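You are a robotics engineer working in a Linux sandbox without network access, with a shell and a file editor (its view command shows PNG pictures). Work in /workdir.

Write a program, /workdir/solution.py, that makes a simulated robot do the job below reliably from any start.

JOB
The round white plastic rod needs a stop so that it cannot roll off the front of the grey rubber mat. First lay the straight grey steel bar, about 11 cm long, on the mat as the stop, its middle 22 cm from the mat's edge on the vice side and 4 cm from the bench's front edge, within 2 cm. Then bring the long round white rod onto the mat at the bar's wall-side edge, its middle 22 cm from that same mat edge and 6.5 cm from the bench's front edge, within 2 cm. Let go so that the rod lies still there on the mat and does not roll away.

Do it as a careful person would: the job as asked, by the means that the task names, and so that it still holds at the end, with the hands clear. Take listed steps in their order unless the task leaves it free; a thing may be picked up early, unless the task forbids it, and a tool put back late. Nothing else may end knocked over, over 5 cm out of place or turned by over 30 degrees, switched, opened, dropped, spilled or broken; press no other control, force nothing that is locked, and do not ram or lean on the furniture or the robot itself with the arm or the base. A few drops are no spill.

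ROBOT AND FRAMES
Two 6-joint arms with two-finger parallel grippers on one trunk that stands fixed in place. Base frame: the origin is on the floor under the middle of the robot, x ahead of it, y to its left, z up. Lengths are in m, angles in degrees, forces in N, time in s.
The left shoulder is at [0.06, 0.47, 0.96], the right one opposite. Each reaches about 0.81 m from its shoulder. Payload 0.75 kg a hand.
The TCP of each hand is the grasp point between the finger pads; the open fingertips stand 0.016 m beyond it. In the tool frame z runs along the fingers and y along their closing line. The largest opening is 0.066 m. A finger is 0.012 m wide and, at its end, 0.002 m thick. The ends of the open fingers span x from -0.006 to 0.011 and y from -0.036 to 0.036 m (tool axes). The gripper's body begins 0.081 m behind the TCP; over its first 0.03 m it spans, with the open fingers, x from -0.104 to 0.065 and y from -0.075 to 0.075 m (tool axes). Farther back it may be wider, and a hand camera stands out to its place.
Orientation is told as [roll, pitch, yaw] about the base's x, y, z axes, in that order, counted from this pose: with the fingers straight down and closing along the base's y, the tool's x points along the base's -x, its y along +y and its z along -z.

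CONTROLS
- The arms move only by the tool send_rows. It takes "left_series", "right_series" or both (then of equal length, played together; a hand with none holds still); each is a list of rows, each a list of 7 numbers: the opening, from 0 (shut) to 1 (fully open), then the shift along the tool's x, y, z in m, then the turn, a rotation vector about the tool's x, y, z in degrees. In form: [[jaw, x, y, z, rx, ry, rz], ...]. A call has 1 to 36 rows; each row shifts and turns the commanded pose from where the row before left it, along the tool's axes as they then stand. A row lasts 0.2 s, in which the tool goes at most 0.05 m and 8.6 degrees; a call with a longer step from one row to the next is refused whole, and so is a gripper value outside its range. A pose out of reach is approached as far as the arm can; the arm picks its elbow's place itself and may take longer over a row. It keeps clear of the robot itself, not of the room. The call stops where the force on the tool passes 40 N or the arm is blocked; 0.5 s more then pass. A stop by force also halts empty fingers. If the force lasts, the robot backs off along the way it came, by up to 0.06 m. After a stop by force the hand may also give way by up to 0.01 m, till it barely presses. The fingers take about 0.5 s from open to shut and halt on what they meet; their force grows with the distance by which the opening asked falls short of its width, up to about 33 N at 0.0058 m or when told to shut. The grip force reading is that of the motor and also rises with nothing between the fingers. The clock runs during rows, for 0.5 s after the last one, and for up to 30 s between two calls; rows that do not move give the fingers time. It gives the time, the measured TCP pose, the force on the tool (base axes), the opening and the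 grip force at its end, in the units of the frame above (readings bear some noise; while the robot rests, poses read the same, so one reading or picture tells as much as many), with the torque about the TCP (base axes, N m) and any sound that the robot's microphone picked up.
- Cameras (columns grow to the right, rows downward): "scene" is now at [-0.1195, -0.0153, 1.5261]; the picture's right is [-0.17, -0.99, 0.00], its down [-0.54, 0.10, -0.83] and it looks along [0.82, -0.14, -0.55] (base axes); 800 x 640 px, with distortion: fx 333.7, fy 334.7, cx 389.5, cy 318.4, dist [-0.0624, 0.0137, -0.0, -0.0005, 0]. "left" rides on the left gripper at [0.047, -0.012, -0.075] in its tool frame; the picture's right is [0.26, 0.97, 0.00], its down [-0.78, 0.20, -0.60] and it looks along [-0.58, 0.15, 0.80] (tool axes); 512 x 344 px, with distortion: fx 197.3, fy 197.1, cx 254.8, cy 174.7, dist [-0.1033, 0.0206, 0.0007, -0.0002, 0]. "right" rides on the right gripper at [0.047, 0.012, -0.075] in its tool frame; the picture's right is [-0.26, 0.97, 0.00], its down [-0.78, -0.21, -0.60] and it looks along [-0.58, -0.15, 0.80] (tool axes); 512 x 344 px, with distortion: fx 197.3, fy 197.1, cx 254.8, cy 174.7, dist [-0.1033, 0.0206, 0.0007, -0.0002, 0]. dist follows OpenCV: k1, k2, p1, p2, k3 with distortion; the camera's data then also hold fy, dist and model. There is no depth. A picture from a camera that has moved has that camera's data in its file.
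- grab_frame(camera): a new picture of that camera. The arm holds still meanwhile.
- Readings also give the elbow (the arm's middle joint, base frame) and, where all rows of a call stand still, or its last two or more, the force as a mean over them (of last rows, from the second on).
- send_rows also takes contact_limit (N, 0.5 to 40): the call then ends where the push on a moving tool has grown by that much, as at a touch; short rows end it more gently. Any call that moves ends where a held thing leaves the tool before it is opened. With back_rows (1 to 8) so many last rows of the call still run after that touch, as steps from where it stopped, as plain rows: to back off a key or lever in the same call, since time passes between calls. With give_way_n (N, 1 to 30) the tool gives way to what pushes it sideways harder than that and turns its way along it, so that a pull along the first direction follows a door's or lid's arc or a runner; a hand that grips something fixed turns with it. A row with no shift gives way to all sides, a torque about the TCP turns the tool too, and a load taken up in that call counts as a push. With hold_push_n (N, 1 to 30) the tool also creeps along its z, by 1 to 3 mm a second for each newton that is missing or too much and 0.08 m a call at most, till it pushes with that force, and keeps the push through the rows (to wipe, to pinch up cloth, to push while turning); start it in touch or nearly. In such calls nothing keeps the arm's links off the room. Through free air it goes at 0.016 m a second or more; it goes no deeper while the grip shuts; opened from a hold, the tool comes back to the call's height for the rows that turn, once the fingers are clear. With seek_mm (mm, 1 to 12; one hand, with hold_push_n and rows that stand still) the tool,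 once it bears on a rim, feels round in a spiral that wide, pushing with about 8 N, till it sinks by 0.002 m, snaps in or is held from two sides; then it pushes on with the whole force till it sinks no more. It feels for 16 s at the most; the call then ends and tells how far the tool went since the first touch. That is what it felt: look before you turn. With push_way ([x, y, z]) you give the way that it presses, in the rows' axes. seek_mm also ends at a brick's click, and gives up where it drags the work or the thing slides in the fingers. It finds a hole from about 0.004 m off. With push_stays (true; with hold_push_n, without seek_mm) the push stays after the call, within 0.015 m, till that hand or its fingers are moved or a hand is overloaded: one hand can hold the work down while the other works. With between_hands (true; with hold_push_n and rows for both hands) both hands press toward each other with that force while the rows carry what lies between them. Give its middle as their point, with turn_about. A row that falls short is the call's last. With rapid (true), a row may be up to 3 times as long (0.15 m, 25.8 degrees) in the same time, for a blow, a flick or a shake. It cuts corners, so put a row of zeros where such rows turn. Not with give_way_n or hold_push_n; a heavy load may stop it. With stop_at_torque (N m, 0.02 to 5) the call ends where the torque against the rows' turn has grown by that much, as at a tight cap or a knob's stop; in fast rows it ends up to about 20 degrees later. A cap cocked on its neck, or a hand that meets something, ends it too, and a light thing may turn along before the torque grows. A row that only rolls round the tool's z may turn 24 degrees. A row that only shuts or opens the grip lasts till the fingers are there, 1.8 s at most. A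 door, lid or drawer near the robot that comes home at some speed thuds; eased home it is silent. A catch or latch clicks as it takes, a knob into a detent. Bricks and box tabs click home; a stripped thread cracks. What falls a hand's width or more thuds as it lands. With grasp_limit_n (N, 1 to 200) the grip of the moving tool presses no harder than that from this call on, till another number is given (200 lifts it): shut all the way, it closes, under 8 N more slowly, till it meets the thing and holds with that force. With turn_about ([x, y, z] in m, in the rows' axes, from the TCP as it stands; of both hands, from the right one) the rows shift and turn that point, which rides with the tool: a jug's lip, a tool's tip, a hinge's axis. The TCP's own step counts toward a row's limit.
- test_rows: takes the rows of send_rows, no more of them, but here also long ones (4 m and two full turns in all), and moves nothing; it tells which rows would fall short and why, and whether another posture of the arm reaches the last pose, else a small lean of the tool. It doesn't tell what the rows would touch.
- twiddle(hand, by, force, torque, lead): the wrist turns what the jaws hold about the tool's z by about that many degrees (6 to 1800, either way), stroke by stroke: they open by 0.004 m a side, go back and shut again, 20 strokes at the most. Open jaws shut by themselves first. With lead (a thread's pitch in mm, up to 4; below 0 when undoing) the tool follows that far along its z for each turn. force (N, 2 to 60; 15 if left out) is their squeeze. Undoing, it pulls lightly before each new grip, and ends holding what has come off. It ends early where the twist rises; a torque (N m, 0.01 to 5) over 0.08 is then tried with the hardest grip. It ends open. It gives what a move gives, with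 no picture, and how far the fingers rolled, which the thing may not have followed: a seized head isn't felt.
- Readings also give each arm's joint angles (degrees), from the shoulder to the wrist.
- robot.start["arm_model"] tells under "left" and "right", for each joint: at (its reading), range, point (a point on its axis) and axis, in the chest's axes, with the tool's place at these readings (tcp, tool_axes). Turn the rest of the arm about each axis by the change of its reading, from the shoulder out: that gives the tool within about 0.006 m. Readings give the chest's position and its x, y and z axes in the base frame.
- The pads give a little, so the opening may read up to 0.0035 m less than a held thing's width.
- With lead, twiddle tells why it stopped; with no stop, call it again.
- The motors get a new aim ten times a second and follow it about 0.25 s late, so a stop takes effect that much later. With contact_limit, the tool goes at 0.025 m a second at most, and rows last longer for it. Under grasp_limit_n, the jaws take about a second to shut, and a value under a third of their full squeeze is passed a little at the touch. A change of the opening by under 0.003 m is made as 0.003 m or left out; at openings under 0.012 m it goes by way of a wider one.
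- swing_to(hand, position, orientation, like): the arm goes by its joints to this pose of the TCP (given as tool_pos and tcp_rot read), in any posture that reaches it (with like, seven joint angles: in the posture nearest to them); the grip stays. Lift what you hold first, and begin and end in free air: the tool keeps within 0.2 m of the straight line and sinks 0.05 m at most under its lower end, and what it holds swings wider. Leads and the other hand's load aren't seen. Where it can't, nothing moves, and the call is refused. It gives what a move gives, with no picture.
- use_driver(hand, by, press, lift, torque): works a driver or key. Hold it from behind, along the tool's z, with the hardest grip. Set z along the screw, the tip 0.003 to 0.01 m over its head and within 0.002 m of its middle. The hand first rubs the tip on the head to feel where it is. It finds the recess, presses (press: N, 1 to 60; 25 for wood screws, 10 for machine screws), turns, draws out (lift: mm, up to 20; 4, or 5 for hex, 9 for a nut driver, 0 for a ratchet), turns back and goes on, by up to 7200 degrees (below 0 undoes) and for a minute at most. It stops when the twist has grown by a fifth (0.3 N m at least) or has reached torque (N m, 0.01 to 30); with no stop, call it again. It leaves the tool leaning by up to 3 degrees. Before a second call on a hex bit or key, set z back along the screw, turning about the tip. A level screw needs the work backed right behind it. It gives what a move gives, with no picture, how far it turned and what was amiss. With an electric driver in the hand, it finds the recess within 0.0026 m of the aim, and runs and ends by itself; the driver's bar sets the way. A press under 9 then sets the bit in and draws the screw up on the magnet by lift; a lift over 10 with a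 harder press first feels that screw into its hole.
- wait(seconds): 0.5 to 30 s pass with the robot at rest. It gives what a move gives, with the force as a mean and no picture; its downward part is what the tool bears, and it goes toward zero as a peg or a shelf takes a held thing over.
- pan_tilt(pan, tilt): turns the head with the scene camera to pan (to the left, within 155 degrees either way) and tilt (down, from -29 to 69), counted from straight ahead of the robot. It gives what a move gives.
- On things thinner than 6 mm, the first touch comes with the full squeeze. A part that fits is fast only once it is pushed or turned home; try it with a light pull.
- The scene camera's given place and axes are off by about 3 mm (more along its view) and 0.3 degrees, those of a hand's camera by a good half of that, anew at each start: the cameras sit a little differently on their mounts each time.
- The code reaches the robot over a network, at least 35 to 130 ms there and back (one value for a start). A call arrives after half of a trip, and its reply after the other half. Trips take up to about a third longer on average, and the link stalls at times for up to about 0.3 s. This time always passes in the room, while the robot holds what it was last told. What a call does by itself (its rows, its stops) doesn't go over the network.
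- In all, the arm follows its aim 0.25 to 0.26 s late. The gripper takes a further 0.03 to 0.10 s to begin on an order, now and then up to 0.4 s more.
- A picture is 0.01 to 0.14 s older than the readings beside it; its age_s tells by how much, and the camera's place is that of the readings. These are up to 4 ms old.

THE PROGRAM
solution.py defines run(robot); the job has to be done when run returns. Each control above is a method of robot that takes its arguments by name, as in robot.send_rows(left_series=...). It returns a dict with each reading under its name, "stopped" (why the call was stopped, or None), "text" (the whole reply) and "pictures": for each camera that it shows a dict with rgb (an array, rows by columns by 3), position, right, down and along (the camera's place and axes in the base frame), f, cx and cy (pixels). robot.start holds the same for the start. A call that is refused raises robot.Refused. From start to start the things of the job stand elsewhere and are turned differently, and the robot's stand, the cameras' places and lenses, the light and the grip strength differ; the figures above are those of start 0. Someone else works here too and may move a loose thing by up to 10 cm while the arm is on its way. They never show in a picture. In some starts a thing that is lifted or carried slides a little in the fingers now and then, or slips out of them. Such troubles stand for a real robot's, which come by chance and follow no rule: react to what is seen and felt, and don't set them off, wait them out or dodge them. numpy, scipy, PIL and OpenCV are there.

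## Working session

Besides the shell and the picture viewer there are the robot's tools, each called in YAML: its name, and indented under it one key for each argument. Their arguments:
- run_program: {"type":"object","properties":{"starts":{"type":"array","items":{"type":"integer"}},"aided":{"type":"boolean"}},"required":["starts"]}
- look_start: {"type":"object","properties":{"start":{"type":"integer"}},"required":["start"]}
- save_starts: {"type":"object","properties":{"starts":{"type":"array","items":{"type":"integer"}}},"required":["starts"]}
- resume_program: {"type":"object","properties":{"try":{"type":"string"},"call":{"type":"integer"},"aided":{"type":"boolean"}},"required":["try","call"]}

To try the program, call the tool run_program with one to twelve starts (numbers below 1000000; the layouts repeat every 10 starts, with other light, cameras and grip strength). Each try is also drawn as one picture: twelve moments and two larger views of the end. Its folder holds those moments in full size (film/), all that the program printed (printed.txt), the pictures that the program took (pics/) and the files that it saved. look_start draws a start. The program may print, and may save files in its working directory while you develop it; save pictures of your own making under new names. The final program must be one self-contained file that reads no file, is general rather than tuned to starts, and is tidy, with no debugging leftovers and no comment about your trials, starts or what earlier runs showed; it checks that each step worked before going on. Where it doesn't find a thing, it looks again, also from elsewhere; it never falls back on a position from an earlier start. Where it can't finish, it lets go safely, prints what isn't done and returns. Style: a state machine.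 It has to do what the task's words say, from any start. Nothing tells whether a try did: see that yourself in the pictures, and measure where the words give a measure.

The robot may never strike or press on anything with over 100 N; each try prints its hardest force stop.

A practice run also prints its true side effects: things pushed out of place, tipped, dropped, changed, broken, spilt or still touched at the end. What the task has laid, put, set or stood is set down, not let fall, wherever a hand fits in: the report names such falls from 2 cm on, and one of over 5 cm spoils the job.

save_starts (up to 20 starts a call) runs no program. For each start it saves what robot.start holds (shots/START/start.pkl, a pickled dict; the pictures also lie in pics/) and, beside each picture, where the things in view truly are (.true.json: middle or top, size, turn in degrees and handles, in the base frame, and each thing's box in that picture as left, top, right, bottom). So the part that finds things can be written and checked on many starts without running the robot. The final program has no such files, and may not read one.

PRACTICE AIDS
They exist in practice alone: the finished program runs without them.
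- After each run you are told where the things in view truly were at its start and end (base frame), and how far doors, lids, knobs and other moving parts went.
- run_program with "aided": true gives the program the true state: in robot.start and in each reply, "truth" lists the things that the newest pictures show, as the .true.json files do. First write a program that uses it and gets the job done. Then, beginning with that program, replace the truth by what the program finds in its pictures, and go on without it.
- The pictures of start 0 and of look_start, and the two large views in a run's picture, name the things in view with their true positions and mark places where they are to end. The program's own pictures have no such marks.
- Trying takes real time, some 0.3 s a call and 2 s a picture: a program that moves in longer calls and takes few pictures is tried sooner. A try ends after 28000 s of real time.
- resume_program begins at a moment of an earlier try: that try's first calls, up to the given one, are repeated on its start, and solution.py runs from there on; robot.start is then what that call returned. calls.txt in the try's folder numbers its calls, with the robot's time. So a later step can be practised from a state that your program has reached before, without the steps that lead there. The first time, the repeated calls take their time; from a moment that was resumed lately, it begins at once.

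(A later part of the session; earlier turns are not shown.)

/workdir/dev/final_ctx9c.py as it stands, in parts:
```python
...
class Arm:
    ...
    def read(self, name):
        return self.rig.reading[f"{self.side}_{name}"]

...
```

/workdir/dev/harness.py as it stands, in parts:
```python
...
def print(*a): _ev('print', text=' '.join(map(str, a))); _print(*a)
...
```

```bash
cd /workdir && cmp solution.py dev/final_ctx9c.py && echo same && wc -l solution.py && python -c "import ast;ast.parse(open('solution.py').read());print('ok')" && grep -n -i -E "open\(|truth|pickle|imwrite|\.save\(|start ?[0-9]+|trial|debug" solution.py | head; ls runs | tail -14; cat runs/040_start170/printed.txt | tail -40
```

```text
same
1523 solution.py
ok
038_start179
039_start164
039_start168
040_start170
040_start171
040_start172
040_start173
040_start174
040_start175
040_start176
040_start177
040_start178
040_start189
040_start199
WATCH: the white rod is not at rest
Done: the bar lies on the mat as the stop, and the rod lies still at its wall side.
```

View /workdir/runs/040_start170/film.png

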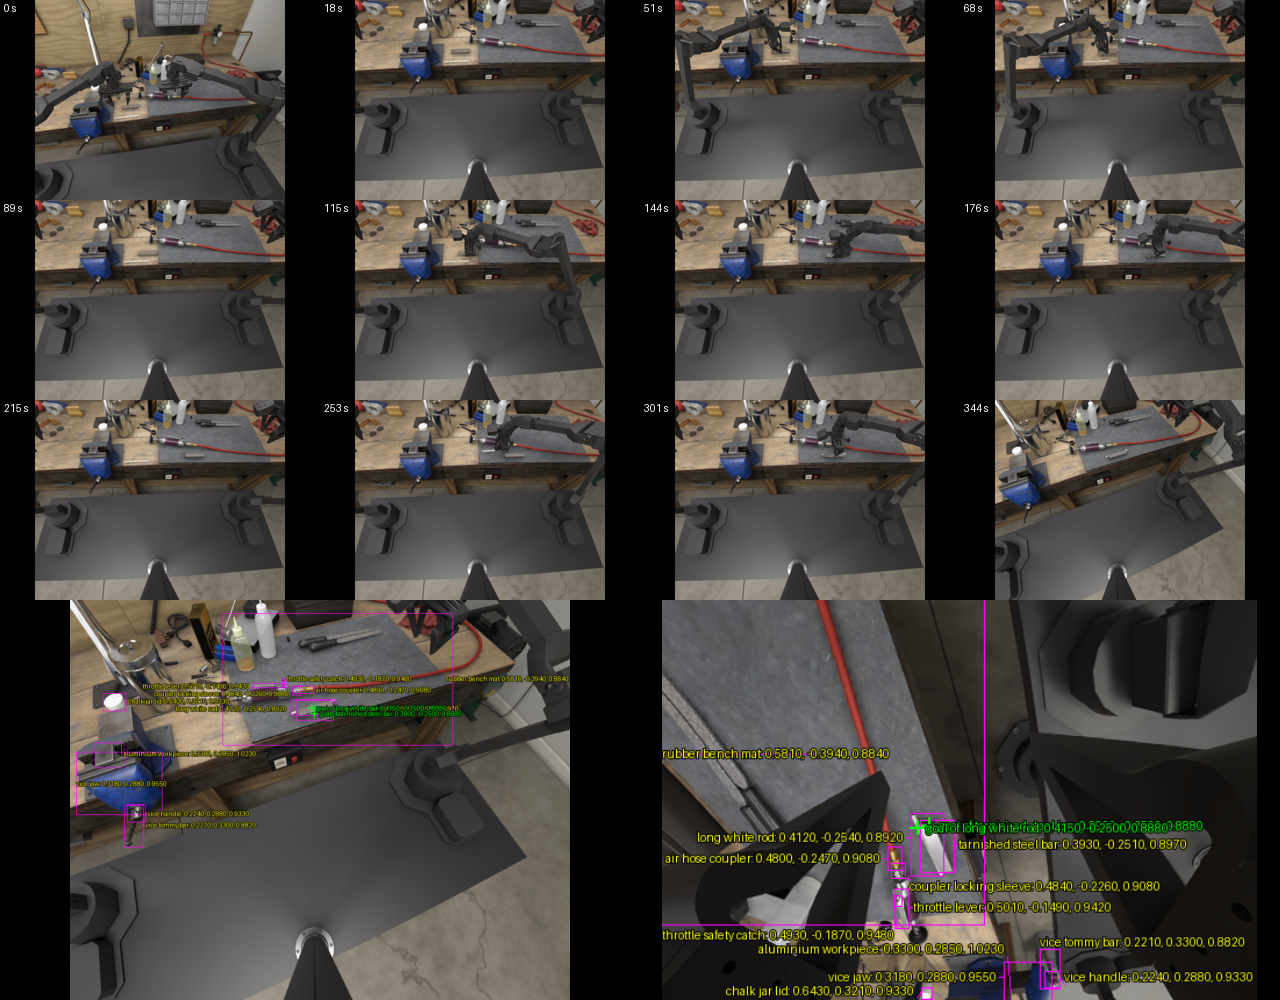

